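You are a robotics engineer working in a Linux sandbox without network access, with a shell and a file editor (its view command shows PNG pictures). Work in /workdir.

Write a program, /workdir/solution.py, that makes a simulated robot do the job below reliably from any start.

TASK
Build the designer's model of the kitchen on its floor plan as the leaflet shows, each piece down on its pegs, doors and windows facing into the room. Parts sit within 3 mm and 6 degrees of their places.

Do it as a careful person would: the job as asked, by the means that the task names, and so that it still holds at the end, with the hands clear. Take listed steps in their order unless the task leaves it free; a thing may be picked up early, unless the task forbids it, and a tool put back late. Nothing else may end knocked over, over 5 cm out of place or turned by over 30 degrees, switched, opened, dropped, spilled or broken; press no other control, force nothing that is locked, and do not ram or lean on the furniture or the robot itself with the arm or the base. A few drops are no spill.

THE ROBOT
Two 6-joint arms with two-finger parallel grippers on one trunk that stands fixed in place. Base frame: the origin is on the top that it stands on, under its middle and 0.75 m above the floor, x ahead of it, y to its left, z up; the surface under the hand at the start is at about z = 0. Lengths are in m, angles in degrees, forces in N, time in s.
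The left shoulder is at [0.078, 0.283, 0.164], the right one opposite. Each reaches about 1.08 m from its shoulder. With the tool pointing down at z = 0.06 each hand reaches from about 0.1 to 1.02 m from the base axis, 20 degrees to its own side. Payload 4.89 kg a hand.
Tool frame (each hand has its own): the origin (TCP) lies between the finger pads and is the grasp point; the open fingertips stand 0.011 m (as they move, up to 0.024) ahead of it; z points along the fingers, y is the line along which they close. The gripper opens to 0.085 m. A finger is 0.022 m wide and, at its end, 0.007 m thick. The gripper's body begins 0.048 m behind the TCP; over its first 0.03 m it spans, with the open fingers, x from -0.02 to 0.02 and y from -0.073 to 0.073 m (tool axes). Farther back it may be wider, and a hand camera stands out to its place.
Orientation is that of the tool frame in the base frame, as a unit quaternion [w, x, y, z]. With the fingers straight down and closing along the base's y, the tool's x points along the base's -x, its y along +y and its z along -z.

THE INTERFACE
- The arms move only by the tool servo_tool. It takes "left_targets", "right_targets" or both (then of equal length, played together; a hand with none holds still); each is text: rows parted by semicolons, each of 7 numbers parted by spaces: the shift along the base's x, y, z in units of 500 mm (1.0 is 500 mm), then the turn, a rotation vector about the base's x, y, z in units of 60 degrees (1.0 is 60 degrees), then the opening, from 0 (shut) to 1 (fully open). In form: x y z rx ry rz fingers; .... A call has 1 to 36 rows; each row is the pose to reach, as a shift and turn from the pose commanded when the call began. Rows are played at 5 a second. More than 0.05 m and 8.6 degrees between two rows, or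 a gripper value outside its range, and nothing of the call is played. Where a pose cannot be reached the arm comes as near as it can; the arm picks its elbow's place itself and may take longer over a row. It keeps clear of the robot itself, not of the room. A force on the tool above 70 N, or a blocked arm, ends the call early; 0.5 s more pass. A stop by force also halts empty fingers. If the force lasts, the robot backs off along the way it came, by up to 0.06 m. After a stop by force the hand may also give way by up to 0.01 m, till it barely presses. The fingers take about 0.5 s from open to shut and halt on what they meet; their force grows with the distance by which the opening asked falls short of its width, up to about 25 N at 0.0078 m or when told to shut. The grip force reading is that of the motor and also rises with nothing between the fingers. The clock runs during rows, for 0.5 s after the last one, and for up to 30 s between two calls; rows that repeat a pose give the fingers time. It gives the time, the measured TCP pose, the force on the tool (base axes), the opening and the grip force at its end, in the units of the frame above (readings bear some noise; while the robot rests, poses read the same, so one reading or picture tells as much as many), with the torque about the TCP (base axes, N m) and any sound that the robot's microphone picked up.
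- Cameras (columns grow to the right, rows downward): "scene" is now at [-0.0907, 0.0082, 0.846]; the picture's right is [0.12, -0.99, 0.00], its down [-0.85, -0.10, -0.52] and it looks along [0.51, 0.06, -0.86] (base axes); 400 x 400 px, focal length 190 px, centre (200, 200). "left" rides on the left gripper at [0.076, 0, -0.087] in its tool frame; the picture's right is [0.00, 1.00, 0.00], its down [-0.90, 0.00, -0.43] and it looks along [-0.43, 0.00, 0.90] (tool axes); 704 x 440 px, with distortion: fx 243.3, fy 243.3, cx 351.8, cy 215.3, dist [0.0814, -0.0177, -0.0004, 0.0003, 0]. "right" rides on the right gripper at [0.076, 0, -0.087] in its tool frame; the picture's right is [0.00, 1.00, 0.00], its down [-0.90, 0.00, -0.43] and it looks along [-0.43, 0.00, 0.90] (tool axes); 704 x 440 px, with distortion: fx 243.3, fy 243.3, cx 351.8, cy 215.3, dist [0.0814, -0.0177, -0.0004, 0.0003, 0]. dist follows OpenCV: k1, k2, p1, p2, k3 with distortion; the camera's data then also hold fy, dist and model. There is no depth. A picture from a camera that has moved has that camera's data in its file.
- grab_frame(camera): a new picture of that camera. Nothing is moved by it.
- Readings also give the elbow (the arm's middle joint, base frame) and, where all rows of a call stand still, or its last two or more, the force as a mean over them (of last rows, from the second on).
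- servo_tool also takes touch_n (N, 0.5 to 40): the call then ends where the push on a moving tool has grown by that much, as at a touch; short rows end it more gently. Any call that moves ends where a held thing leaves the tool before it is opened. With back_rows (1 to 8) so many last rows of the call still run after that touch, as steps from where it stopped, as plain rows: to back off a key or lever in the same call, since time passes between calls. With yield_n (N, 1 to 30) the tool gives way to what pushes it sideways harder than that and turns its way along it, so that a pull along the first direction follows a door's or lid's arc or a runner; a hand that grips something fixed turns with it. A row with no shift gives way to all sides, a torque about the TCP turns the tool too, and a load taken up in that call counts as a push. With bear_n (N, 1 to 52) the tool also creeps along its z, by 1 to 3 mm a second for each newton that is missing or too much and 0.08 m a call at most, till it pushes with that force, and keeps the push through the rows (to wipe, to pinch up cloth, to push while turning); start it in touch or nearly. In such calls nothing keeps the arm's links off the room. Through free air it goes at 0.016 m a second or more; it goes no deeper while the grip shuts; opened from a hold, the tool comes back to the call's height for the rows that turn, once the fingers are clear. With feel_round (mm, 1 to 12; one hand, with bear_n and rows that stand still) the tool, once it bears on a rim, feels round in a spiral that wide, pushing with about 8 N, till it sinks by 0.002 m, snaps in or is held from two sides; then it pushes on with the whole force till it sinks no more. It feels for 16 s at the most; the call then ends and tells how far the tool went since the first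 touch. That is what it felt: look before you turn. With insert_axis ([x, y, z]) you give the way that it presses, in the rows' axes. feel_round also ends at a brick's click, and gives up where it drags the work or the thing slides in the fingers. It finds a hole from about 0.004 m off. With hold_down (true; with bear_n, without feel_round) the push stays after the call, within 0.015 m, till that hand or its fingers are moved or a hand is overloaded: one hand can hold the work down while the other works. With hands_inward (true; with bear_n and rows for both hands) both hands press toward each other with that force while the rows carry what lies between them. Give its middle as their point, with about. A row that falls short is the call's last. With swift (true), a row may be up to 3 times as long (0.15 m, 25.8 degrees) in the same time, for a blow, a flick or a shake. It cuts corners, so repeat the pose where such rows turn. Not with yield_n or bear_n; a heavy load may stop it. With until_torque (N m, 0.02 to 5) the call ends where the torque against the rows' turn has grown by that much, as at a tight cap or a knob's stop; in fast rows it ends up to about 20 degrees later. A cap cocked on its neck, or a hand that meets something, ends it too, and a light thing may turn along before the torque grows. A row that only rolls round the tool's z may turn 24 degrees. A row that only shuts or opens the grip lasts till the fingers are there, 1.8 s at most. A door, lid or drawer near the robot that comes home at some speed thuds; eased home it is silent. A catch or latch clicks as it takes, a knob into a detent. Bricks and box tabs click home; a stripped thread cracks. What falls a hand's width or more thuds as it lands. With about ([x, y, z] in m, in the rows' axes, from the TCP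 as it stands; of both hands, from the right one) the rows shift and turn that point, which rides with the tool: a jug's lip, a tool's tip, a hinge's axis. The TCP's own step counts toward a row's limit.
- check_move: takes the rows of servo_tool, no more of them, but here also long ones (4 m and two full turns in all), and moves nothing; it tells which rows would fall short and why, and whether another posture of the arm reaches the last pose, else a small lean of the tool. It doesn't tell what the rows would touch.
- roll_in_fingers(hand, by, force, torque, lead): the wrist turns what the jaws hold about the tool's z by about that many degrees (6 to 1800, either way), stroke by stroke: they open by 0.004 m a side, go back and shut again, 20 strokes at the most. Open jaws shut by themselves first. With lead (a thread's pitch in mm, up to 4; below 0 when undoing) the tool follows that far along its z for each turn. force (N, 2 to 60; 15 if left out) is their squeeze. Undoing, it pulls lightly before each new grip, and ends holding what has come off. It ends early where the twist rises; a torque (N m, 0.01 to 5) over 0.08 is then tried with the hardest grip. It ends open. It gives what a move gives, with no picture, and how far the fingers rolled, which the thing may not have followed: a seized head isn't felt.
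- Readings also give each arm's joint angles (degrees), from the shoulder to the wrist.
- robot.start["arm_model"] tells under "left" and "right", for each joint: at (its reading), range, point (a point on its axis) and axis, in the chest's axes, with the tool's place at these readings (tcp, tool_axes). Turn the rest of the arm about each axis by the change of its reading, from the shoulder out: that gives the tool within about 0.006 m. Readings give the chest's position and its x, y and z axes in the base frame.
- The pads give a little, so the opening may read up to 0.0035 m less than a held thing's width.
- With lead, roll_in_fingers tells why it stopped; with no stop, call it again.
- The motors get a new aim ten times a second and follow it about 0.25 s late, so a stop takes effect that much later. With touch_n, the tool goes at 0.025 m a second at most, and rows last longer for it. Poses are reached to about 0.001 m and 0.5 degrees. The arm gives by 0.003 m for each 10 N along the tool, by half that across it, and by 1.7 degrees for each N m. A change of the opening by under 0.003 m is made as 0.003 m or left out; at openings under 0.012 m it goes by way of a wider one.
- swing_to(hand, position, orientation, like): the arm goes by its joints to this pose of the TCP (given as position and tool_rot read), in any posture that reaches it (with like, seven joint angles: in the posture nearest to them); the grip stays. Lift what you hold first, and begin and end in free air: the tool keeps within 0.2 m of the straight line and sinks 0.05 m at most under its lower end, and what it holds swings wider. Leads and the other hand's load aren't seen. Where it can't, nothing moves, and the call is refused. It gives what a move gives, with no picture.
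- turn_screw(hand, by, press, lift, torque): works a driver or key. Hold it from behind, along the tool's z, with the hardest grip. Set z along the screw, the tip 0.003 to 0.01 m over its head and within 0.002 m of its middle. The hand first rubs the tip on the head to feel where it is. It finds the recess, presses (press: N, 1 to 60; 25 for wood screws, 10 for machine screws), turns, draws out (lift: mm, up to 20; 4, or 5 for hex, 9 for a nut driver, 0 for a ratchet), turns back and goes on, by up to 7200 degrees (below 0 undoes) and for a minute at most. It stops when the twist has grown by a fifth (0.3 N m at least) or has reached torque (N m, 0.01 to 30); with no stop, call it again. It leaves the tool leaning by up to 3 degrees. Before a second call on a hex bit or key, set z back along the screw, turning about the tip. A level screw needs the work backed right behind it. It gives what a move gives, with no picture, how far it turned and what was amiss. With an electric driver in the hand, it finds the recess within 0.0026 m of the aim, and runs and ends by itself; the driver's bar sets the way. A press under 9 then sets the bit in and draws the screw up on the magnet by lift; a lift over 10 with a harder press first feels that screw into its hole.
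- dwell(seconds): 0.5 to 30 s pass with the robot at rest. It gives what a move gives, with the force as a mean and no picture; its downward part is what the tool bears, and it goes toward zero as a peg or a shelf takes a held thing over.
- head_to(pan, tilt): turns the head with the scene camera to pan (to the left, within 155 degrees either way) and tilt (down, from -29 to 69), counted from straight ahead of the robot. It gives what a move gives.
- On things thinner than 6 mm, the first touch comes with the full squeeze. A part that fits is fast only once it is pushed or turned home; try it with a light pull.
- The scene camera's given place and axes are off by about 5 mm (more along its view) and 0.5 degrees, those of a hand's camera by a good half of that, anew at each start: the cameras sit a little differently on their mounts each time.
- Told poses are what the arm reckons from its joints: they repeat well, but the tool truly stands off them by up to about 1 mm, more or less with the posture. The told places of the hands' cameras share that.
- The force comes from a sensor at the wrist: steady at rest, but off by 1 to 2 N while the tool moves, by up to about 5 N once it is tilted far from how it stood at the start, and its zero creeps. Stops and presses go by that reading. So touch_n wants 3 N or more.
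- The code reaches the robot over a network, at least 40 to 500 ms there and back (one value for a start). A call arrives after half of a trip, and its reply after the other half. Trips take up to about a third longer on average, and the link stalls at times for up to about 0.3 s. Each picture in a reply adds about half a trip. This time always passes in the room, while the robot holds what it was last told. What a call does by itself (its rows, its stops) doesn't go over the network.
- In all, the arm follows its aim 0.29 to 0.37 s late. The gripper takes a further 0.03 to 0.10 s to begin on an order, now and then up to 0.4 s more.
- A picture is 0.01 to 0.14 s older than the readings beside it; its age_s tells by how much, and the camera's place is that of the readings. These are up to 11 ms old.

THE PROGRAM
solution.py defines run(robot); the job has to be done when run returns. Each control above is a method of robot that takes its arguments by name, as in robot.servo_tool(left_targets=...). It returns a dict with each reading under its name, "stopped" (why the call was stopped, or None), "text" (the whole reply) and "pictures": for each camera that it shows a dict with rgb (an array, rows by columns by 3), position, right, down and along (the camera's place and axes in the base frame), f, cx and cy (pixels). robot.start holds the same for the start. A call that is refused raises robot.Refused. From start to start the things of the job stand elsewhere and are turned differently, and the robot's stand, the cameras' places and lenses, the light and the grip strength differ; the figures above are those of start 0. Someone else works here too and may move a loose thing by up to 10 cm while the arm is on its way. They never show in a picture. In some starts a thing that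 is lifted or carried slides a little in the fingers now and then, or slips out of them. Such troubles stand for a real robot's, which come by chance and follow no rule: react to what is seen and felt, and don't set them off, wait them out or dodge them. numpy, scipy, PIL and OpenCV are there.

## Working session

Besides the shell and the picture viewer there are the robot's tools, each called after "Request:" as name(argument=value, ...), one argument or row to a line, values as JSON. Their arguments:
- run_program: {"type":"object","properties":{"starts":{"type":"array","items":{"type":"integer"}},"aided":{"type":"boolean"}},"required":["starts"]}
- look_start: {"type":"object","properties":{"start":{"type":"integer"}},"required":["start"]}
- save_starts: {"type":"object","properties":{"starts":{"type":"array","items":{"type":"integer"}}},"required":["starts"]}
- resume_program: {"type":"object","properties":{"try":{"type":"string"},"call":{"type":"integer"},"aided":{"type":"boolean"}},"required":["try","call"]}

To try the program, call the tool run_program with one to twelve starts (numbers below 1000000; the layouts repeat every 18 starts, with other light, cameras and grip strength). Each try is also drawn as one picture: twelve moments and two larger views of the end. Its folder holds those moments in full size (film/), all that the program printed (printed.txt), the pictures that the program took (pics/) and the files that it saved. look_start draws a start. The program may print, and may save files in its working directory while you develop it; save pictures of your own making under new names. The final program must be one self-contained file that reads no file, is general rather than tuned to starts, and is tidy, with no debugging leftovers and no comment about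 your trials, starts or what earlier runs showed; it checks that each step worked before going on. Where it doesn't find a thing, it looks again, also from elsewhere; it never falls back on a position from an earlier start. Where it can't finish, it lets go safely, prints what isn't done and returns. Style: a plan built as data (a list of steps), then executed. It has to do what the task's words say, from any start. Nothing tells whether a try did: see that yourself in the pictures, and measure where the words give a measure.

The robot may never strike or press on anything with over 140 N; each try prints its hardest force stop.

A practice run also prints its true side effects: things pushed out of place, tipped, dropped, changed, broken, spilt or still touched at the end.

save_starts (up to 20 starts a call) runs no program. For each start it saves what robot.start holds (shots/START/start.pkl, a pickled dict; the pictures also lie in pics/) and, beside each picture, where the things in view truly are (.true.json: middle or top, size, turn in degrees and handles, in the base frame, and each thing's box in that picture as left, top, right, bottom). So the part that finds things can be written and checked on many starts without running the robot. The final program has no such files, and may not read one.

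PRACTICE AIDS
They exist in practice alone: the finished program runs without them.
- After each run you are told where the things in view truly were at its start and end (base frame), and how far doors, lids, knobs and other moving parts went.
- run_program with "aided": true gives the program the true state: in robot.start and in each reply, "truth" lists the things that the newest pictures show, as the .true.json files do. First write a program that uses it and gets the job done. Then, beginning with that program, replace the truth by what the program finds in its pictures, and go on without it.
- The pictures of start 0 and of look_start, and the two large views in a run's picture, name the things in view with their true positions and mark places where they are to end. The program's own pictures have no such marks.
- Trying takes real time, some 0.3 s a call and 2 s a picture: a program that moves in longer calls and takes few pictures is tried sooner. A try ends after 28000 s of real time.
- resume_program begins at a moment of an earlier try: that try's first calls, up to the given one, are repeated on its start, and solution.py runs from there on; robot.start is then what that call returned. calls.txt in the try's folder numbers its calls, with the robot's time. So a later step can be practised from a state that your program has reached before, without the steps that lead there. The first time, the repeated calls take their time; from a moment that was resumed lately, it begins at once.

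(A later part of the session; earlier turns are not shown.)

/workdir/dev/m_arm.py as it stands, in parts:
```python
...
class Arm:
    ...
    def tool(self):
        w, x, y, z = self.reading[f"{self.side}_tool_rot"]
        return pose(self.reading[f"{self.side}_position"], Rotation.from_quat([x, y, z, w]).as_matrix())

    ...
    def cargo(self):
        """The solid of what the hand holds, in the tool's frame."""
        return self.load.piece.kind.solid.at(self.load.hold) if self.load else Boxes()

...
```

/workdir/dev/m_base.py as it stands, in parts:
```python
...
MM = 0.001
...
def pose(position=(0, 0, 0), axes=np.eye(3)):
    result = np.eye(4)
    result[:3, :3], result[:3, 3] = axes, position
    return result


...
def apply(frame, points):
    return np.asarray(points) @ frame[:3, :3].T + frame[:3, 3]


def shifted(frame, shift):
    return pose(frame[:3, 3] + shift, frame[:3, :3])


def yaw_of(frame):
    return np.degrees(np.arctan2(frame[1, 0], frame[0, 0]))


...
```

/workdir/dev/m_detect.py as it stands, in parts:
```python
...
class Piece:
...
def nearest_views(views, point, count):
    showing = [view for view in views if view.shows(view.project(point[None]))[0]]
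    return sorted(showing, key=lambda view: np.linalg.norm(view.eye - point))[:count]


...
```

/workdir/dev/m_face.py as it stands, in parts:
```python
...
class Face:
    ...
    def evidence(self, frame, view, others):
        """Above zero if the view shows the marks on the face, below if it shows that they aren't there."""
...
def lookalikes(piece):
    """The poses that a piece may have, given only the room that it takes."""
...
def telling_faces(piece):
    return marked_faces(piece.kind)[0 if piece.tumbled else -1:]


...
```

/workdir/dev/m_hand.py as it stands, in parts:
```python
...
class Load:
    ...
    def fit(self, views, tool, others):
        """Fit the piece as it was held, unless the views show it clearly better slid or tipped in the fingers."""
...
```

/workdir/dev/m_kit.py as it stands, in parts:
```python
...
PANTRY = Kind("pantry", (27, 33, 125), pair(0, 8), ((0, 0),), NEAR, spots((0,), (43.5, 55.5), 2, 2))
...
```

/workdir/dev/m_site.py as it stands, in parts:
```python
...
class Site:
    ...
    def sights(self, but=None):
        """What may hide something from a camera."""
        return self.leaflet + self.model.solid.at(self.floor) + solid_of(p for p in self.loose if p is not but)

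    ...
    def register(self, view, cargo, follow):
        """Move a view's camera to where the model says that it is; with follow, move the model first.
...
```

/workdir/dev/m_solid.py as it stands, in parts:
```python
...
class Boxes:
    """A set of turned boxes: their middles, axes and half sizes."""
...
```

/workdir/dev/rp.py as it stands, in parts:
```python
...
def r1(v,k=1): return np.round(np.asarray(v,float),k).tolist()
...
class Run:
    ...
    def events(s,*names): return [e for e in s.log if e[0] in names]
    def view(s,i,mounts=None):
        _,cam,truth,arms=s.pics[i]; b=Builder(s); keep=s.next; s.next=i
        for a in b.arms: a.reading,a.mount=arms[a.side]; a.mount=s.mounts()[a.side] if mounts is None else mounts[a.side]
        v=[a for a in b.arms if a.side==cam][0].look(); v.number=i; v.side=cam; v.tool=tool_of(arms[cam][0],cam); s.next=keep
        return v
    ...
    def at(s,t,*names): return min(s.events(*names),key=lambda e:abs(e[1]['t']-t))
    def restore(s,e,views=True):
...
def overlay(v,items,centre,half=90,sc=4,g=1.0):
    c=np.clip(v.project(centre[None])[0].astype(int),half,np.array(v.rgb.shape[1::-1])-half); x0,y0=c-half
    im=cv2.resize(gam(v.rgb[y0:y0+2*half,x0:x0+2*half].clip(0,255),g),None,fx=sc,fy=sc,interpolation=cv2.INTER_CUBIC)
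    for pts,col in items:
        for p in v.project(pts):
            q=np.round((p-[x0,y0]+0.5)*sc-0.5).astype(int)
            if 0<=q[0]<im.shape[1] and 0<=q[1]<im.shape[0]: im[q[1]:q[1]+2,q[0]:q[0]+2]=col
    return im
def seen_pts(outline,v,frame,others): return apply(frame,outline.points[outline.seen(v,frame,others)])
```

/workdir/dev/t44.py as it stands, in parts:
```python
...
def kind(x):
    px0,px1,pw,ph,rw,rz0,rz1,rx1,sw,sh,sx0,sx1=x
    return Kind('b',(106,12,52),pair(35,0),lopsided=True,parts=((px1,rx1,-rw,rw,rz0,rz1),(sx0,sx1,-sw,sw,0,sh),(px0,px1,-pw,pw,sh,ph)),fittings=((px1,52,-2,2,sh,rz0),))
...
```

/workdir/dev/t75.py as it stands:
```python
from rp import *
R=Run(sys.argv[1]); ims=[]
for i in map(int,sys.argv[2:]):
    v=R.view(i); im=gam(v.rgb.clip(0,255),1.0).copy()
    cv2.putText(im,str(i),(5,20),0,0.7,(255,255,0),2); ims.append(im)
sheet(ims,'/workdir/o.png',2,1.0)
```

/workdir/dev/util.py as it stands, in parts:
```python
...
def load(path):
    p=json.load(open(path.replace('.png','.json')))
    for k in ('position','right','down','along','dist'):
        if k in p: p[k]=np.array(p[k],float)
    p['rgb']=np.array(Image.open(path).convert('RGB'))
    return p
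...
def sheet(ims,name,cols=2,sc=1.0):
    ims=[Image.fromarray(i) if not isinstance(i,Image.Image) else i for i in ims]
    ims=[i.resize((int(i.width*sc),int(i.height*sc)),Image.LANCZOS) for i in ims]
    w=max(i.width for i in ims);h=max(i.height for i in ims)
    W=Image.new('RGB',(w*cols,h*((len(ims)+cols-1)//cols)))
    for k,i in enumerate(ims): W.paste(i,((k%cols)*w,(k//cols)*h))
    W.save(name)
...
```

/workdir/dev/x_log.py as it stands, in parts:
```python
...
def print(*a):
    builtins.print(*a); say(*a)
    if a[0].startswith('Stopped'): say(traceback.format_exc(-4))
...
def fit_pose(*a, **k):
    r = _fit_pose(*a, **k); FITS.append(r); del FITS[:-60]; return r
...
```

View /workdir/o.png

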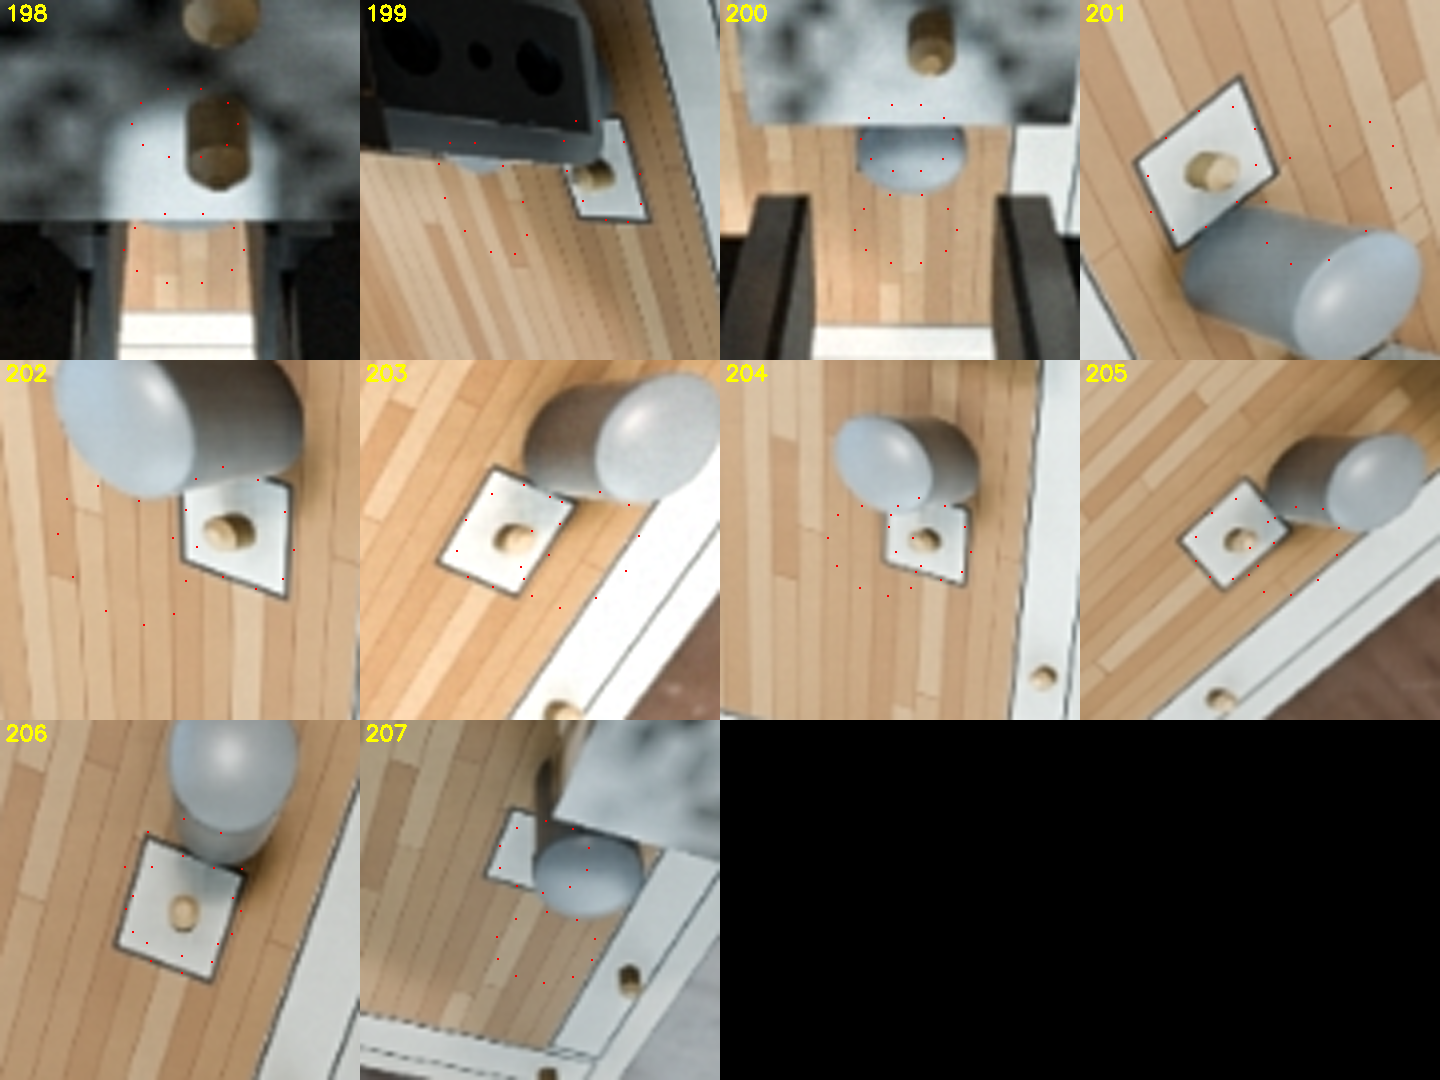

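```bash
cd /workdir; export OMP_NUM_THREADS=1 OPENBLAS_NUM_THREADS=1; grep -h "PICK balus\|survey\|examine balus" runs/0{18,32}_start12/trace.txt runs/033_start30/trace.txt | cut -c1-150; grep "examine" runs/037_start120/trace.txt | awk '{print $1,$5,$7,$8}' | tr '\n' ';'; python - <<'E'
import sys; sys.path.insert(0,'dev')
from rp import *
R=Run('037_start120'); print([(e[0],e[1]['t'],e[1]['pic']) for e in R.events('examine')][:3])
E
python dev/t75.py 037_start120 20 21 5 6
```

```text
  125 survey [0.346,0.054] -88.4 missing [] []
  953 PICK balustrade right [0.52,-0.23,0.03] w12 o28 contact [-0.0,0.0,47.0] lean 0 merit 0.97
190 0.56 0.52 [0.52,-0.23,0.03];1114 0.59 0.52 [0.52,-0.24,0.03];1217 0.62 0.48 [0.1,0.71,0.05];1217 0.58 0.30 [0.03,0.67,0.05];1339 0.62 0.38 [0.15,0.72,0.03];1366 0.57 0.37 [0.14,0.69,0.02];1551 0.59 0.50 [0.42,0.2,0.03];1860 0.61 0.37 [0.73,-0.13,0.03];2467 0.63 0.30 [0.4,-0.6,0.05];2482 0.56 0.29 [0.39,-0.61,0.05];2532 0.90 0.87 [0.19,-0.4,0.01];2577 0.56 0.53 [0.52,-0.23,0.03];2593 0.55 0.34 [0.38,-0.23,0.05];2903 0.62 0.30 [0.1,0.6,0.03];2954 0.61 0.23 [0.13,0.63,0.05];2977 0.61 0.22 [0.15,0.58,0.05];3006 0.60 0.22 [0.05,0.71,0.05];3053 0.60 0.28 [0.12,0.57,0.05];3076 0.59 0.17 [0.11,0.59,0.05];3076 0.59 0.26 [-0.01,0.7,0.05];3076 0.58 0.17 [0.06,0.59,0.03];3114 0.57 0.40 [0.1,0.7,0.03];3194 0.55 0.35 [0.08,0.56,0.03];3308 0.56 0.50 [0.31,-0.05,0.05];3336 0.55 0.41 [0.26,0.01,0.07];3464 0.57 0.48 [0.42,0.12,0.03];3485 0.56 0.36 [0.41,0.21,0.03];[('examine', 139.6, 20), ('examine', 1057.3, 136), ('examine', 1153.5, 140)]grep: runs/018_start12/trace.txt: No such file or directory
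grep: runs/032_start12/trace.txt: No such file or directory
```

View /workdir/o.png

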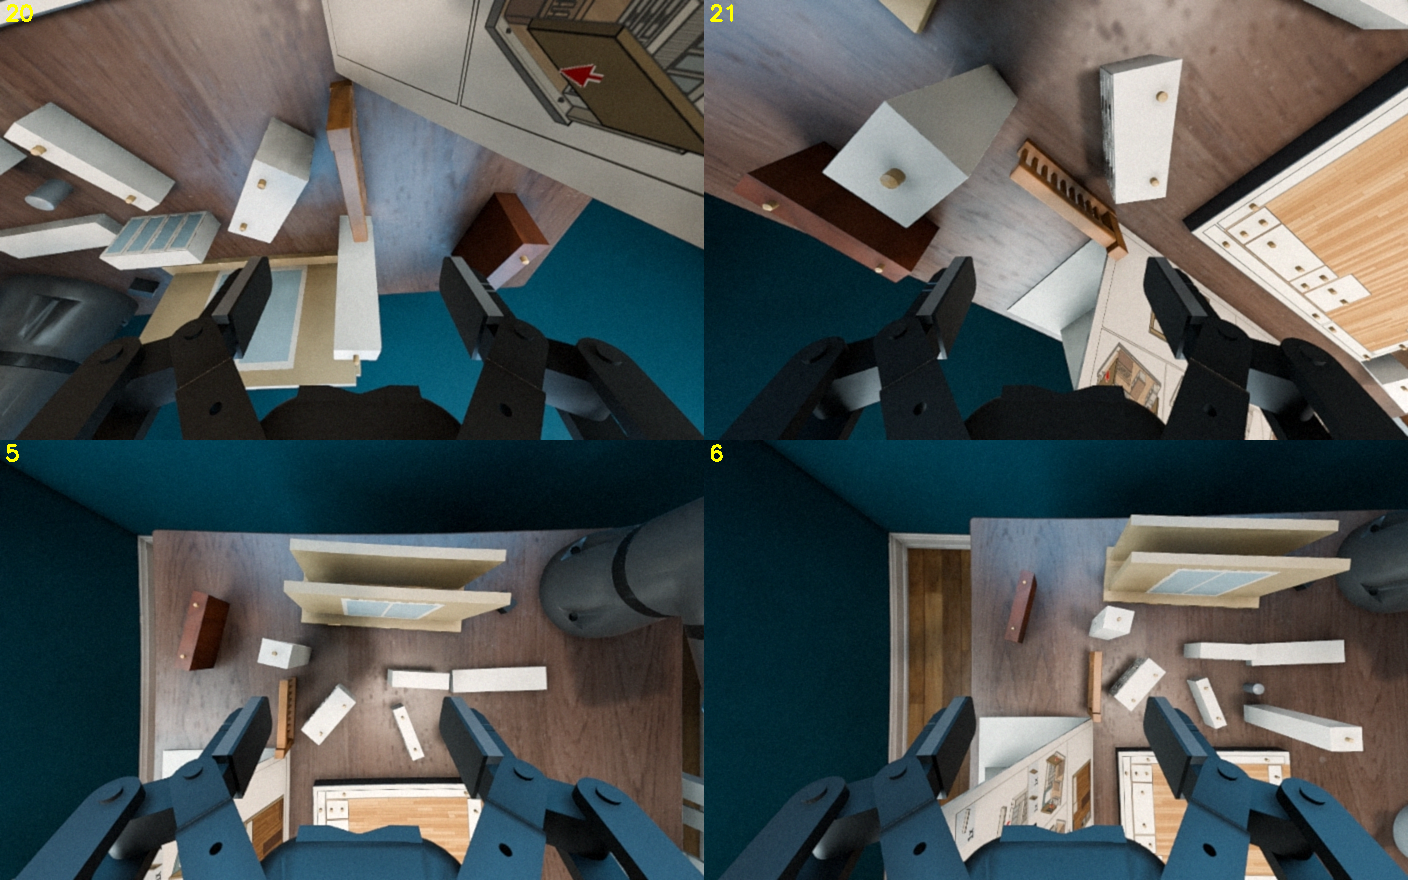

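```bash
cd /workdir; export OMP_NUM_THREADS=1 OPENBLAS_NUM_THREADS=1; grep -n "PICK\|Trouble\|STOPPED\|examine\|set down\|face\|SOUND" runs/037_start111/trace.txt | cut -c1-150 | head -60; echo; grep -A8 "PICK hutch" runs/037_start116/trace.txt | cut -c1-200; cat dev/v5.py
```

```text
8:  179 face drawer chest True looks 1
9:  179 PICK drawer chest right [0.3,-0.2,0.02] w33 o49 contact [-0.0,0.0,35.0] lean 0 merit 0.97
11:  215 Trouble: the floor plan isn't where it was.
12:  222   set down [0.28,-0.22,0.0]
13:  229 Trouble: the right arm fell short.
14:  229   set down [0.28,-0.22,0.0]
15:  292 examine drawer chest True 0.90 -> 0.96 [0.28,-0.22,0.03] true-est None
16:  292 PICK drawer chest right [0.28,-0.22,0.03] w33 o49 contact [-0.0,0.0,35.0] lean 0 merit 0.97
23:  360 face fridge True looks 1
24:  360 PICK fridge left [0.54,0.49,0.05] w50 o66 contact [0.0,-0.0,83.0] lean 0 merit 0.97
33:  427 PICK beadboard niche right [0.36,-0.26,0.01] w18 o28 contact [-20.0,0.0,16.0] lean 22 merit 0.29
35:  464   set down [0.33,-0.22,0.0]
36:  469 STOPPED stopped in row 9 (right hand): the held thing left the tool; the commanded pose is now the measured one
37:  469 Trouble: the beadboard niche has left the fingers.
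39:  521 examine beadboard niche True 0.85 -> 0.87 [0.36,-0.26,0.01] true-est None
40:  538 face beadboard niche True looks 2
41:  538 PICK beadboard niche right [0.36,-0.26,0.01] w18 o34 contact [-5.0,0.0,16.0] lean 22 merit 0.69
48:  632 face fridge cupboard True looks 2
49:  632 PICK fridge cupboard left [0.58,0.33,0.02] w50 o66 contact [0.0,-0.0,17.0] lean 0 merit 1.00
58:  706 face pantry True looks 1
59:  706 PICK pantry right [0.42,-0.27,0.06] w33 o49 contact [-0.0,0.0,112.0] lean 0 merit 0.94
67:  777 PICK china cupboard right [0.55,-0.35,0.02] w22 o38 contact [-0.0,0.0,32.0] lean 0 merit 0.98
75:  853 PICK pantry right [0.31,-0.33,0.06] w33 o49 contact [-0.0,0.0,110.0] lean 0 merit 0.97
79:  910 Trouble: the pantry is held the wrong way round.
80:  925   set down [0.4,-0.2,0.0]
81:  948 STOPPED stopped in row 18 (right hand): the force on the tool changed by as much as was asked; the commanded pose now lies on th
82:  964 examine pantry True 0.92 -> 0.89 [0.4,-0.2,0.06] true-est None
83:  964 PICK pantry right [0.4,-0.2,0.06] w33 o49 contact [-0.0,0.0,110.0] lean 0 merit 0.97
91: 1023 PICK crown molding right [0.1,-0.23,0.01] w33 o49 contact [-49.0,0.0,9.0] lean 22 merit -0.51
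93: 1082   set down [0.33,-0.27,0.0]
94: 1110 STOPPED stopped in row 13 (right hand): the force on the tool changed by as much as was asked; the commanded pose now lies on th
95: 1134 examine crown molding True 0.93 -> 0.82 [0.33,-0.28,0.01] true-est None
96: 1134 PICK crown molding right [0.33,-0.28,0.01] w33 o49 contact [-0.0,0.0,7.0] lean 0 merit 0.97
103: 1195 PICK knee wall right [0.48,-0.25,0.03] w20 o36 contact [-0.0,0.0,43.0] lean 0 merit 0.97
110: 1287 face island base True looks 1
111: 1287 PICK island base left [0.33,0.32,0.02] w48 o64 contact [0.0,0.0,28.0] lean 0 merit 0.98
118: 1361 PICK sink unit left [0.49,0.34,0.02] w32 o48 contact [0.0,0.0,26.0] lean 0 merit 0.98
126: 1445 PICK balustrade right [0.52,-0.24,0.03] w12 o28 contact [-0.0,0.0,47.0] lean 0 merit 0.97
133: 1519 PICK island top right [0.19,0.35,0.0] w55 o65 contact [0.0,40.0,6.0] lean 0 merit 0.10
134: 1565 Trouble: the fingers don't get to the island top.
135: 1565 PICK island top right [0.19,0.35,0.0] w55 o65 contact [0.0,40.0,6.0] lean 0 merit 0.10
136: 1608 Trouble: the fingers don't get to the island top.
137: 1608 PICK island top right [0.19,0.35,0.0] w55 o65 contact [0.0,48.0,7.0] lean 12 merit -0.29
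138: 1645 Trouble: the fingers don't get to the island top.
139: 1645 PICK island top left [0.19,0.35,0.0] w55 o71 contact [0.0,47.0,7.0] lean 33 merit -1.32
140: 1677 Trouble: the right arm fell short.
141: 1677 PICK island top left [0.19,0.35,0.0] w55 o71 contact [0.0,47.0,7.0] lean 33 merit -1.32
142: 1709 Trouble: the right arm fell short.
143: 1709 PICK island top right [0.19,0.35,0.0] w55 o71 contact [0.0,27.0,7.0] lean 12 merit -0.14
144: 1709 Trouble: the right arm finds no way.
145: 1709 PICK island top right [0.19,0.35,0.0] w55 o71 contact [0.0,27.0,7.0] lean 12 merit -0.14
146: 1742 Trouble: the right arm fell short.
147: 1742 PICK island top right [0.19,0.35,0.0] w55 o71 contact [0.0,27.0,7.0] lean 12 merit -0.14
148: 1776 Trouble: the fingers don't get to the island top.
149: 1776 PICK island top left [0.19,0.35,0.0] w55 o65 contact [0.0,8.0,7.0] lean 45 merit -1.08
151: 1826   set down [0.28,0.33,0.0]
152: 1844 STOPPED stopped in row 13 (left hand): the force on the tool changed by as much as was asked; the commanded pose now lies on the
153: 1870 examine island top True 0.93 -> 0.90 [0.27,0.32,0.0] true-est None
154: 1870 PICK island top right [0.27,0.32,0.0] w55 o71 contact [0.0,0.0,6.0] lean 0 merit 0.98
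161: 1942 face sink counter True looks 1

 1917 PICK hutch wall left [0.32,0.54,0.08] w12 o28 contact [103.0,0.0,125.0] lean 0 merit -1.06
 1967   over 0.88 true-est None
 1988 STOPPED stopped in row 23 (left hand): the held thing left the tool; the commanded pose is now the measured one
 1988 SOUND .0]] head pan, tilt: [5.9, 61.7] heard: thud stopped in row 23 (left hand): the held thing left the 
 1988 Trouble: the hutch wall has left the fingers.
 1999 detect [0.18,0.62,0.11,0.55] missing ['hutch wall'] [('arch', 95, '[0.314,0.488,0.078]', '[0.0,0.0,1.0]'), ('patio', 94, '[0.334,-0.401,0.07]', '[0.0,0.0,1.0]'), ('hutch', 55, '[0.467,0.34,0.078
 2040 examine hutch wall False 0.55 -> 0.36 [0.47,0.36,0.08] true-est None
 2062 detect [0.18,0.62,0.11,0.55] missing [] [('patio', 94, '[0.334,-0.401,0.07]', '[0.0,0.0,1.0]'), ('hutch', 93, '[0.297,0.322,0.017]', '[0.0,1.0,0.0]'), ('hutch', 93, '[0.297,0.322,0.017]', '[-0.0
 2117 examine hutch wall True 0.94 -> 0.89 [0.3,0.32,0.02] true-est None
from rp import *
for d in sorted(glob.glob('/workdir/runs/0[23]*')):
    if not os.path.exists(d+'/trace.txt') or not os.path.exists(d+'/log.pkl'): continue
    R=Run(os.path.basename(d)); out=[]; forces=[]; last={}; n=0; hutch=[]
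    for e in R.log:
        if e[0]=='lifted':
            n+=1; a=e[1]['arms'][e[2][0]]; forces.append(a['reading'][e[2][0]+'_gripper_force'])
            if 'hutch' in a['load']['name']: hutch.append((forces[-1],a['reading'][e[2][0]+'_width'],r1(a['reading'][e[2][0]+'_torque'],2),r1(a['reading'][e[2][0]+'_contact_force'],1)))
        if e[0]=='push':
            a=e[1]['arms'][e[2][0]]; l=a['load']; g=l['grip']; sl=pose(-g['contact'])@g['tool']@l['hold']@pose(g['contact'])
            last[n]=(l['name'][:8],sl)
    for k,(name,sl) in last.items():
        if np.linalg.norm(sl[:3,3])>2.5*MM or np.linalg.norm(rotvec_of(sl))>3: out.append(name+str(np.round(sl[:3,3]/MM).astype(int).tolist()).replace(' ','')+'%.0f'%np.linalg.norm(rotvec_of(sl)))
    if forces: print(os.path.basename(d),n,'F%.0f'%np.median(forces),' '.join(out),'| hutch',hutch[:1])
```

```bash
cd /workdir; export OMP_NUM_THREADS=1 OPENBLAS_NUM_THREADS=1; tail -22 runs/037_start109/calls.txt | cut -c1-220; python - <<'E'
import sys; sys.path.insert(0,'dev')
from rp import *
R=Run('037_start109'); e=R.at(454,'sight_load'); print(e[1]['pic']); b=R.restore(e,False); a=b.by['left']; ims=[]
e2=R.at(462,'mend'); b2=R.restore(e2,False)
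for i in e[1]['pic'],e[1]['pic']+1:
    v=R.view(i); b.site.register(v,a.cargo.at(a.tool),False); k=a.load.piece.kind
    P=a.tool@a.load.hold; Q=a.tool@b2.by['left'].load.hold
    ims.append(overlay(v,[(seen_pts(k.outline,v,P,Boxes()),(255,0,0)),(seen_pts(k.outline,v,Q,Boxes()),(0,255,0))],apply(P,k.middle),110,3))
sheet(ims,'/workdir/o.png',2,1.0)
E
```

```text
180 430.7 s servo_tool
181 432.8 s servo_tool
182 433.9 s servo_tool
183 436.9 s servo_tool
184 444.8 s servo_tool
185 446.6 s servo_tool
186 448.7 s servo_tool
187 451.6 s servo_tool
188 453.7 s servo_tool
189 453.8 s grab_frame
190 454.2 s grab_frame
191 458.7 s servo_tool
192 459.9 s servo_tool
193 461.0 s servo_tool
194 462.1 s servo_tool
195 464.4 s servo_tool
196 466.6 s servo_tool
197 468.4 s servo_tool
198 469.5 s servo_tool
199 470.6 s servo_tool
200 472.9 s servo_tool
201 476.0 s servo_tool
55
```

View /workdir/o.png

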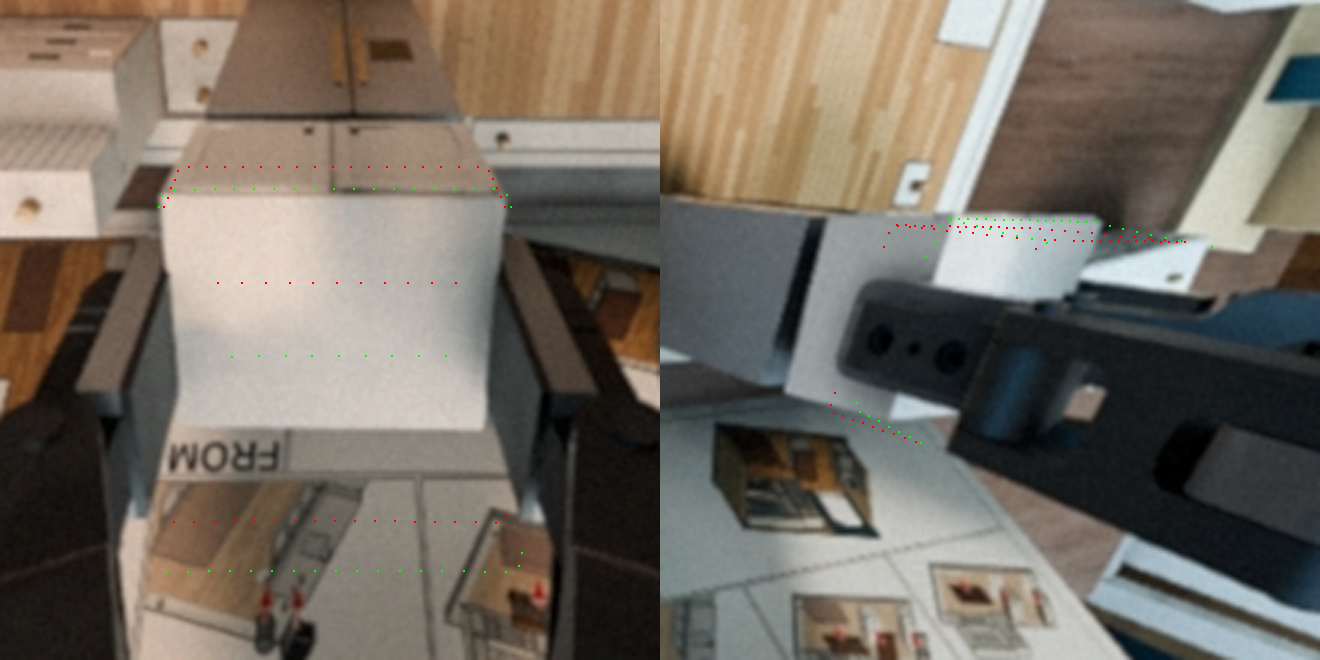

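```bash
cd /workdir; export OMP_NUM_THREADS=1 OPENBLAS_NUM_THREADS=1; for d in runs/0{17,18,19,20,27,30,31,32,33,34,35,36,37}_*; do f=$d/trace.txt; [ -f $f ] || f=$d/printed.txt; echo "$(basename $d) picks $(grep -c PICK $f) walls $(grep -c 'PICK \(hutch\|arch\|patio\|window\)' $f) drops: $(grep 'has left the fingers' $f | sed 's/.*Trouble: the //; s/ has left.*//' | tr '\n' ',') $(grep -c 'kitchen is built' $f)"; done; python dev/v5.py | grep "^03[347]" | cut -c1-330
```

```text
017_start0 picks 14 walls 0 drops: At the balustrade: the balustrade,At the balustrade: the balustrade, 0
017_start1 picks 19 walls 4 drops:  0
017_start11 picks 23 walls 0 drops:  0
017_start12 picks 8 walls 0 drops:  0
017_start2 picks 108 walls 0 drops:  0
017_start5 picks 3 walls 0 drops:  0
018_start0 picks 19 walls 2 drops:  0
018_start1 picks 26 walls 2 drops:  0
018_start12 picks 23 walls 5 drops: At the hutch wall: the hutch wall, 1
018_start3 picks 21 walls 0 drops:  0
018_start6 picks 21 walls 4 drops:  1
018_start7 picks 5 walls 0 drops:  0
019_start4 picks 1 walls 0 drops:  0
019_start8 picks 27 walls 4 drops: fridge cupboard,island base,microwave, 1
020_start10 picks 16 walls 0 drops:  0
020_start11 picks 25 walls 5 drops: sink counter, 1
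020_start2 picks 29 walls 4 drops:  1
020_start22 picks 19 walls 0 drops:  0
020_start5 picks 22 walls 4 drops:  1
020_start9 picks 21 walls 4 drops:  1
027_start10 picks 0 walls 0 drops:  0
027_start18 picks 22 walls 4 drops: crown molding, 1
027_start19 picks 21 walls 4 drops:  1
027_start21 picks 23 walls 4 drops:  1
027_start22 picks 20 walls 0 drops: balustrade,island top, 0
027_start24 picks 0 walls 0 drops:  0
030_start10 picks 22 walls 4 drops:  1
030_start13 picks 22 walls 1 drops: fridge, 0
030_start14 picks 20 walls 1 drops:  0
030_start15 picks 21 walls 4 drops:  1
030_start16 picks 21 walls 4 drops:  1
030_start24 picks 22 walls 4 drops:  1
031_start14 picks 4 walls 4 drops:  1
032_start12 picks  walls  drops:  
033_start25 picks 22 walls 4 drops: pantry, 1
033_start29 picks 16 walls 0 drops: island base,island top, 0
033_start30 picks 29 walls 0 drops:  0
033_start31 picks 26 walls 4 drops: fridge,pantry,crown molding,island base,sink counter, 1
033_start35 picks 21 walls 4 drops:  1
033_start40 picks 25 walls 4 drops: fridge, 1
034_start20 picks 23 walls 2 drops: drawer chest,pantry, 0
034_start23 picks 23 walls 4 drops:  1
034_start26 picks 2 walls 0 drops: fridge, 0
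034_start27 picks 33 walls 16 drops:  0
035_start27 picks 4 walls 4 drops:  1
036_start20 picks 4 walls 4 drops:  1
037_start108 picks 18 walls 0 drops:  0
037_start109 picks 4 walls 0 drops:  0
037_start111 picks 33 walls 4 drops: beadboard niche, 1
037_start116 picks 21 walls 1 drops: china cupboard,knee wall,island base,hutch wall, 0
037_start119 picks 28 walls 4 drops: crown molding,sink counter,sink counter,balustrade, 1
037_start120 picks 11 walls 0 drops:  0
033_start25 22 F44 china cu[0,0,-5]0 pantry[0,0,-8]0 sink uni[0,0,-8]0 | hutch [(44.1, 0.0119, [-0.14, 0.19, -0.01], [0.0, 0.8, -1.0])]
033_start29 16 F29 crown mo[-1,0,-3]0 island b[0,0,-5]0 sink uni[0,0,-8]0 | hutch []
033_start30 15 F21  | hutch []
033_start31 26 F40 china cu[0,0,-6]0 | hutch [(39.3, 0.012, [0.13, -0.24, 0.0], [-0.4, -1.3, -2.7])]
033_start35 21 F33  | hutch [(32.9, 0.0118, [0.18, 0.25, -0.04], [0.3, -1.3, -3.1])]
033_start40 23 F32 island b[0,1,-7]0 sink cou[0,0,-6]0 patio do[0,-1,-11]1 window w[0,-1,-11]0 | hutch [(31.7, 0.012, [0.0, 0.2, -0.07], [0.1, -0.1, -3.3])]
034_start20 23 F22 pantry[1,0,-5]0 pantry[0,-1,-3]0 balustra[-1,0,-4]2 sink cou[0,-1,-3]0 hutch wa[0,0,-4]8 | hutch [(21.6, 0.012, [-0.13, -0.3, -0.02], [-0.6, 0.7, -1.6])]
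034_start23 23 F44 balustra[-1,0,-3]2 hutch wa[-1,0,0]5 arch[1,1,-5]0 | hutch [(43.6, 0.012, [-0.01, -0.1, 0.01], [0.8, 0.1, -2.9])]
034_start26 2 F37  | hutch []
034_start27 32 F24 hutch wa[-2,1,-7]10 | hutch [(23.7, 0.0119, [0.03, 0.13, -0.01], [0.8, 0.1, -2.4])]
037_start108 17 F40 pedal bi[0,-14,3]9 | hutch []
037_start109 4 F35  | hutch []
037_start111 25 F37 pantry[1,0,-8]0 china cu[1,0,-6]0 crown mo[0,0,-6]0 | hutch [(36.6, 0.012, [-0.1, -0.15, -0.02], [0.3, 0.5, -3.0])]
037_start116 21 F38 crown mo[0,0,-3]1 island b[0,0,-4]0 | hutch [(37.8, 0.012, [-0.07, 0.21, -0.02], [0.0, 0.5, -1.9])]
037_start119 28 F29 pantry[1,0,-6]0 crown mo[1,1,-3]0 balustra[-2,0,-5]2 microwav[0,0,-2]11 | hutch [(28.7, 0.0122, [-0.06, -0.09, 0.0], [0.9, 0.4, -1.6])]
037_start120 11 F25  | hutch []grep: runs/032_start12/printed.txt: No such file or directory
grep: runs/032_start12/printed.txt: No such file or directory
grep: runs/032_start12/printed.txt: No such file or directory
grep: runs/032_start12/printed.txt: No such file or directory
```

View /workdir/runs/037_start116/film.png

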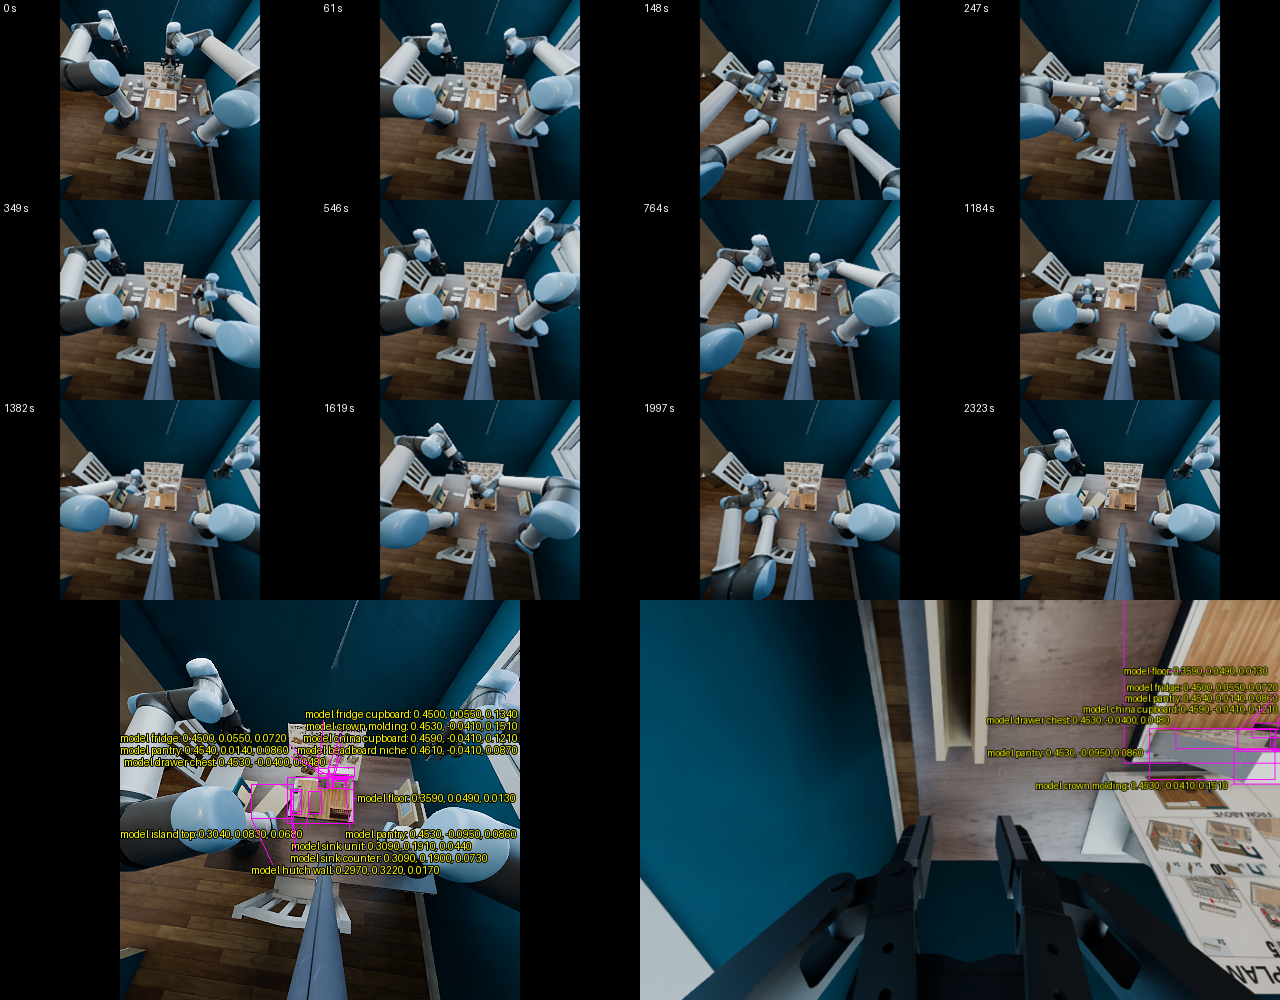

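```bash
cd /workdir; export OMP_NUM_THREADS=1 OPENBLAS_NUM_THREADS=1; sed -n '75,90p' runs/037_start111/trace.txt | cut -c1-150; cat > dev/w3.py <<'E'
from rp import *
R=Run('037_start111'); ims=[]
for t in 853,964:
    e=R.at(t,'pick'); b=R.restore(e); p=[p for p in b.site.loose if p.kind is PANTRY][0]; print(t,r1(yaw_of(p.pose)),p.faced)
    for v in nearest_views(b.site.views,p.middle,8):
        o=b.site.sights(p); fits=[fit_pose(p.kind.outline,[v],f,(MM,MM,MM,.1,.1,.5),(2,1.5),o) for f in lookalikes(p)]
        print('  ',v.number,r1(np.linalg.norm(v.eye-p.middle),2),[ (r1(f.share,2),r1(telling_faces(p)[0].evidence(f.pose,v,o),2)) for f in fits])
E=R.events('sight_load')
for k,e in enumerate(E):
    if 700<e[1]['t']<1020 and e[1]['arms']['right']['load'] and e[1]['arms']['right']['load']['name']=='pantry':
        b=R.restore(e,False); a=b.by['right']; V=[R.view(e[1]['pic']+i) for i in range(2)]
        tool=b.site.register(V[0],a.cargo.at(a.tool),True)@a.tool; b.site.register(V[1],a.cargo.at(a.tool),False); o=b.site.sights()
        p=Piece(PANTRY,a.load.fit(V,tool,o).pose)
        for v in V:
            fits=[fit_pose(p.kind.outline,[v],f,(MM,MM,MM,.1,.1,.5),(2,1.5),o) for f in lookalikes(p)]
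            print(e[1]['t'],v.number,[ (r1(f.share,2),r1(telling_faces(p)[0].evidence(f.pose,v,o),2)) for f in fits])
            if e[1]['t']>850 and len(ims)<8:
                im=overlay(v,[],p.middle,60,3); cv2.putText(im,str(v.number),(5,20),0,0.7,(255,255,0),2); ims.append(im)
sheet(ims,'/workdir/o.png',4,1.0)
E
python dev/w3.py
```

```text
  853 PICK pantry right [0.31,-0.33,0.06] w33 o49 contact [-0.0,0.0,110.0] lean 0 merit 0.97
  873   over 0.92 true-est None
  897   sight* 0.92 0.84 0.93/0.93/112 at [8.6,-0.5,136.9][0.2,0.4,0.2] slid [0.6,-0.2,0.4][0.1,0.3,0.0] sd0.2 true None
  906   sight* 0.95 0.86 0.85/0.81/136 at [10.7,9.6,16.1][0.1,-0.7,-0.1] slid [0.5,0.1,0.4][0.1,-0.2,-0.2] sd0.3 true None
  910 Trouble: the pantry is held the wrong way round.
  925   set down [0.4,-0.2,0.0]
  948 STOPPED stopped in row 18 (right hand): the force on the tool changed by as much as was asked; the commanded pose now lies on th
  964 examine pantry True 0.92 -> 0.89 [0.4,-0.2,0.06] true-est None
  964 PICK pantry right [0.4,-0.2,0.06] w33 o49 contact [-0.0,0.0,110.0] lean 0 merit 0.97
  973   over 0.94 true-est None
  996   sight* 0.97 0.87 0.88/0.89/116 at [10.4,0.4,135.8][-0.1,-0.1,-0.1] slid [0.5,0.1,-0.6][0.0,-0.0,-0.0] sd0.2 true None
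 1004   sight* 0.96 0.83 0.84/0.84/140 at [8.7,9.5,28.5][0.4,-0.5,-0.2] slid [-0.5,0.3,0.1][0.0,-0.4,-0.2] sd0.3 true None
 1009   sight* 0.99 0.80 0.84/0.82/120 SLID 0.94/0.92/119 at [-0.0,-0.5,7.4][-0.0,0.2,0.1] slid [0.4,-0.2,-0.8][0.1,-0.2,0.1] sd0.3 true None
 1019   push True [0.4,-0.1,-0.5] -0.8 [0.2,-0.1,-0.3] -0.1 [0.2,0.0,-0.1] -0.3 [-0.2,-0.2,3.1] 1.1
 1019   sight* 0.96 0.81 0.96/0.90/109 at [0.1,0.1,-0.1][-0.1,-0.2,-0.1] slid [-0.1,-0.0,-0.7][0.0,-0.4,-0.0] sd0.4 true None
 1023   stands pantry True 1.00/1.00/67 [-1.0,0.0,0.2][-0.0,0.3,-0.4] looks 0 true None
853 -167.8 True
   57 0.12 [(1.0, 0.0), (1.0, 0.0)]
   54 0.21 [(0.92, 0.0), (0.92, 0.0)]
   56 0.21 [(0.94, 0.59), (0.94, 0.0)]
   61 0.23 [(0.98, 0.22), (0.98, 0.0)]
   83 0.24 [(1.0, 0.22), (1.0, 0.0)]
   85 0.27 [(0.99, 0.0), (0.99, 0.0)]
   55 0.27 [(0.9, 0.26), (0.9, 0.0)]
   60 0.27 [(0.99, 0.09), (0.99, 0.0)]
964 0.5 True
   115 0.24 [(0.9, 0.0), (0.9, 0.0)]
   116 0.24 [(0.93, -0.0), (0.93, 0.0)]
749.1 86 [(0.87, 0.0), (0.87, 0.0)]
749.1 87 [(0.66, -0.0), (0.66, 0.0)]
754.8 88 [(0.8, 0.0), (0.8, 0.0)]
754.8 89 [(0.94, 0.65), (0.94, 0.0)]
764.4 90 [(0.81, 0.0), (0.81, 0.0)]
764.4 91 [(0.9, 0.6), (0.9, 0.0)]
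773.2 92 [(0.89, 0.0), (0.89, 0.0)]
773.2 93 [(0.83, 0.6), (0.83, 0.0)]
897.1 108 [(0.99, 0.0), (0.99, 0.0)]
897.1 109 [(0.88, -0.0), (0.88, 0.0)]
906.0 110 [(0.92, 0.0), (0.92, 0.0)]
906.0 111 [(0.89, 0.59), (0.89, 0.0)]
910.5 112 [(0.79, 0.0), (0.79, 0.0)]
910.5 113 [(0.89, -0.41), (0.89, 0.0)]
996.3 119 [(1.0, 0.0), (1.0, 0.0)]
996.3 120 [(0.45, -0.0), (0.45, 0.0)]
1004.0 121 [(0.81, 0.0), (0.81, 0.0)]
1004.0 122 [(0.87, -0.25), (0.87, 0.0)]
1009.3 123 [(0.94, 0.0), (0.94, 0.0)]
1009.3 124 [(0.95, -0.34), (0.95, 0.0)]
1018.7 125 [(1.0, 0.0), (1.0, 0.0)]
1018.7 126 [(0.99, -0.1), (0.99, 0.0)]
```

View /workdir/o.png

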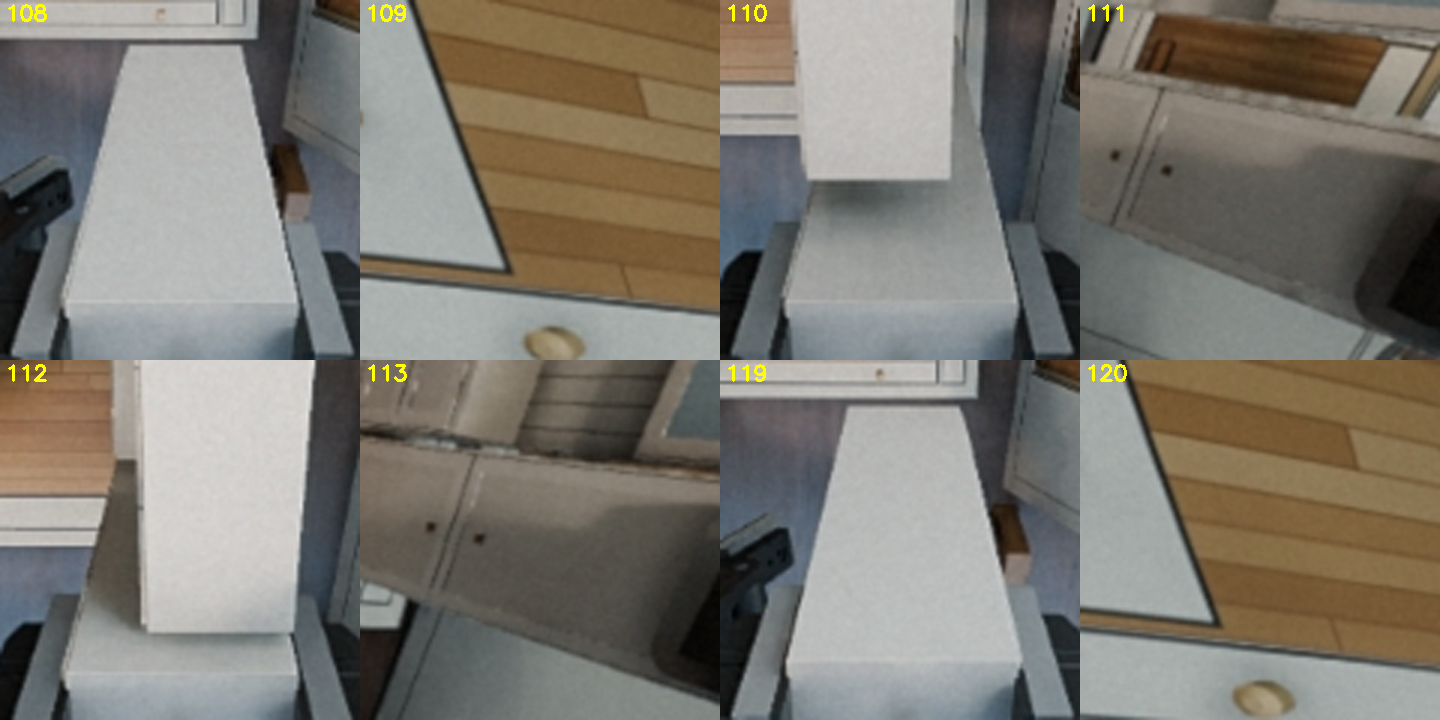

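```bash
cd /workdir; export OMP_NUM_THREADS=1 OPENBLAS_NUM_THREADS=1; cat dev/dv.py; cat > dev/w4.py <<'E'
from rp import *
R=Run('037_start109'); e=R.at(454,'sight_load'); b=R.restore(e,False); a=b.by['left']
V=[R.view(e[1]['pic']+i) for i in range(2)]
tool=b.site.register(V[0],a.cargo.at(a.tool),True)@a.tool; b.site.register(V[1],a.cargo.at(a.tool),False); o=b.site.sights(); k=a.load.piece.kind
for d in range(0,31,3):
    t0=time.time(); P=shifted(tool@a.load.hold,-d*MM*Z); f=fit_pose(k.outline,V,P,np.array([.7*MM,4*MM,4*MM,4,.4,.4]),(7,4,2.5,1.5,1.5),o,k.middle)
    print(d,r1((f.pose[:3,3]-(tool@a.load.hold)[:3,3])/MM),r1([f.share,f.even_share,f.count],2),round(time.time()-t0,3))
E
python dev/w4.py; cat runs/03[3-7]*/trace.txt | grep "sight" | sed 's/ at .*//' | awk '{split($NF,a,"/"); b=int(a[2]*20)/20; c=(a[3]<40?"few":"many"); h[c" "b]++} END{for(k in h) print k,h[k]}' | sort | tr '\n' ';'
```

```text
import sys,pickle,glob,time,os
sys.path.insert(0,'/workdir/dev')
from util import sheet,gam,Image
MODS=[m for m in ['base','solid','body','view','kit','floor','face','detect','lean','arm','plan','grip','site','move','find','hand','work'] if os.path.exists(f'/workdir/dev/m_{m}.py')]
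exec(compile(''.join(open(os.environ.get('SRC','/workdir/dev')+f'/m_{m}.py').read() for m in MODS),'sol','exec'),globals())
SH={'left':np.array([0.06,0.42,0.164]),'right':np.array([0.06,-0.42,0.164])}
def tool_of(r,side):
    q=r[side+'_tool_rot']; return pose(r[side+'_position'],Rotation.from_quat([*q[1:],q[0]]).as_matrix())
def survey(s): return pickle.load(open(f'/workdir/runs/{"007" if s<9 else "008"}_start{s}/survey.pkl','rb'))
def mkview(x,mount=np.zeros(6)):
    r=x['r'];side=x['side'];other='left' if side=='right' else 'right'
    cov=[hand_at(tool_of(r,side),r[side+'_width'])[:-2].grown(0.001),hand_at(tool_of(r,other),r[other+'_width'])]+[Posture(SH[k],tool_of(r,k)).links for k in SH]
    v=View(x['pic'],mount,cov); v.side=side; return v
def truth(o):
    d={}
    for x in o:
        for t in x['truth'] or []: d[(t['name'].replace('model ',''),tuple(t['centre']))]=t
    return d
def draw(v,pts,col=(255,0,0),im=None,sc=2):
    if im is None: im=cv2.resize(v.rgb.astype(np.uint8),None,fx=sc,fy=sc,interpolation=cv2.INTER_CUBIC)
    for p in v.project(pts): 
        q=np.round((p+0.5)*sc-0.5).astype(int)
        if 0<=q[0]<im.shape[1] and 0<=q[1]<im.shape[0]: im[q[1]:q[1]+1+(sc>2),q[0]:q[0]+1+(sc>2)]=col
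    return im
0 [-2.2, -0.1, 2.5] [0.41, 0.42, 102.0] 0.033
3 [-2.1, 0.1, -1.8] [0.39, 0.37, 101.0] 0.033
6 [-1.9, -0.1, -4.9] [0.53, 0.49, 109.0] 0.033
9 [-1.8, 0.0, -6.6] [0.55, 0.5, 117.0] 0.034
12 [0.0, -0.1, -16.1] [0.87, 0.9, 142.0] 0.036
15 [0.0, -0.1, -16.1] [0.87, 0.9, 142.0] 0.036
18 [0.0, -0.1, -16.1] [0.87, 0.9, 142.0] 0.036
21 [0.0, -0.1, -16.1] [0.87, 0.9, 142.0] 0.036
24 [-1.5, 0.3, -17.8] [0.68, 0.65, 141.0] 0.036
27 [0.4, -0.3, -21.9] [0.56, 0.53, 143.0] 0.037
30 [0.6, -0.0, -23.8] [0.46, 0.5, 119.0] 0.037
few 0.55 1;few 0.6 1;few 0.65 1;few 0.7 2;few 0.8 5;few 0.85 4;few 0.9 17;few 0.95 10;few 1 14;many 0.5 2;many 0.55 3;many 0.6 7;many 0.65 11;many 0.7 27;many 0.75 67;many 0.8 121;many 0.85 217;many 0.9 248;many 0.95 255;many 1 38;
```

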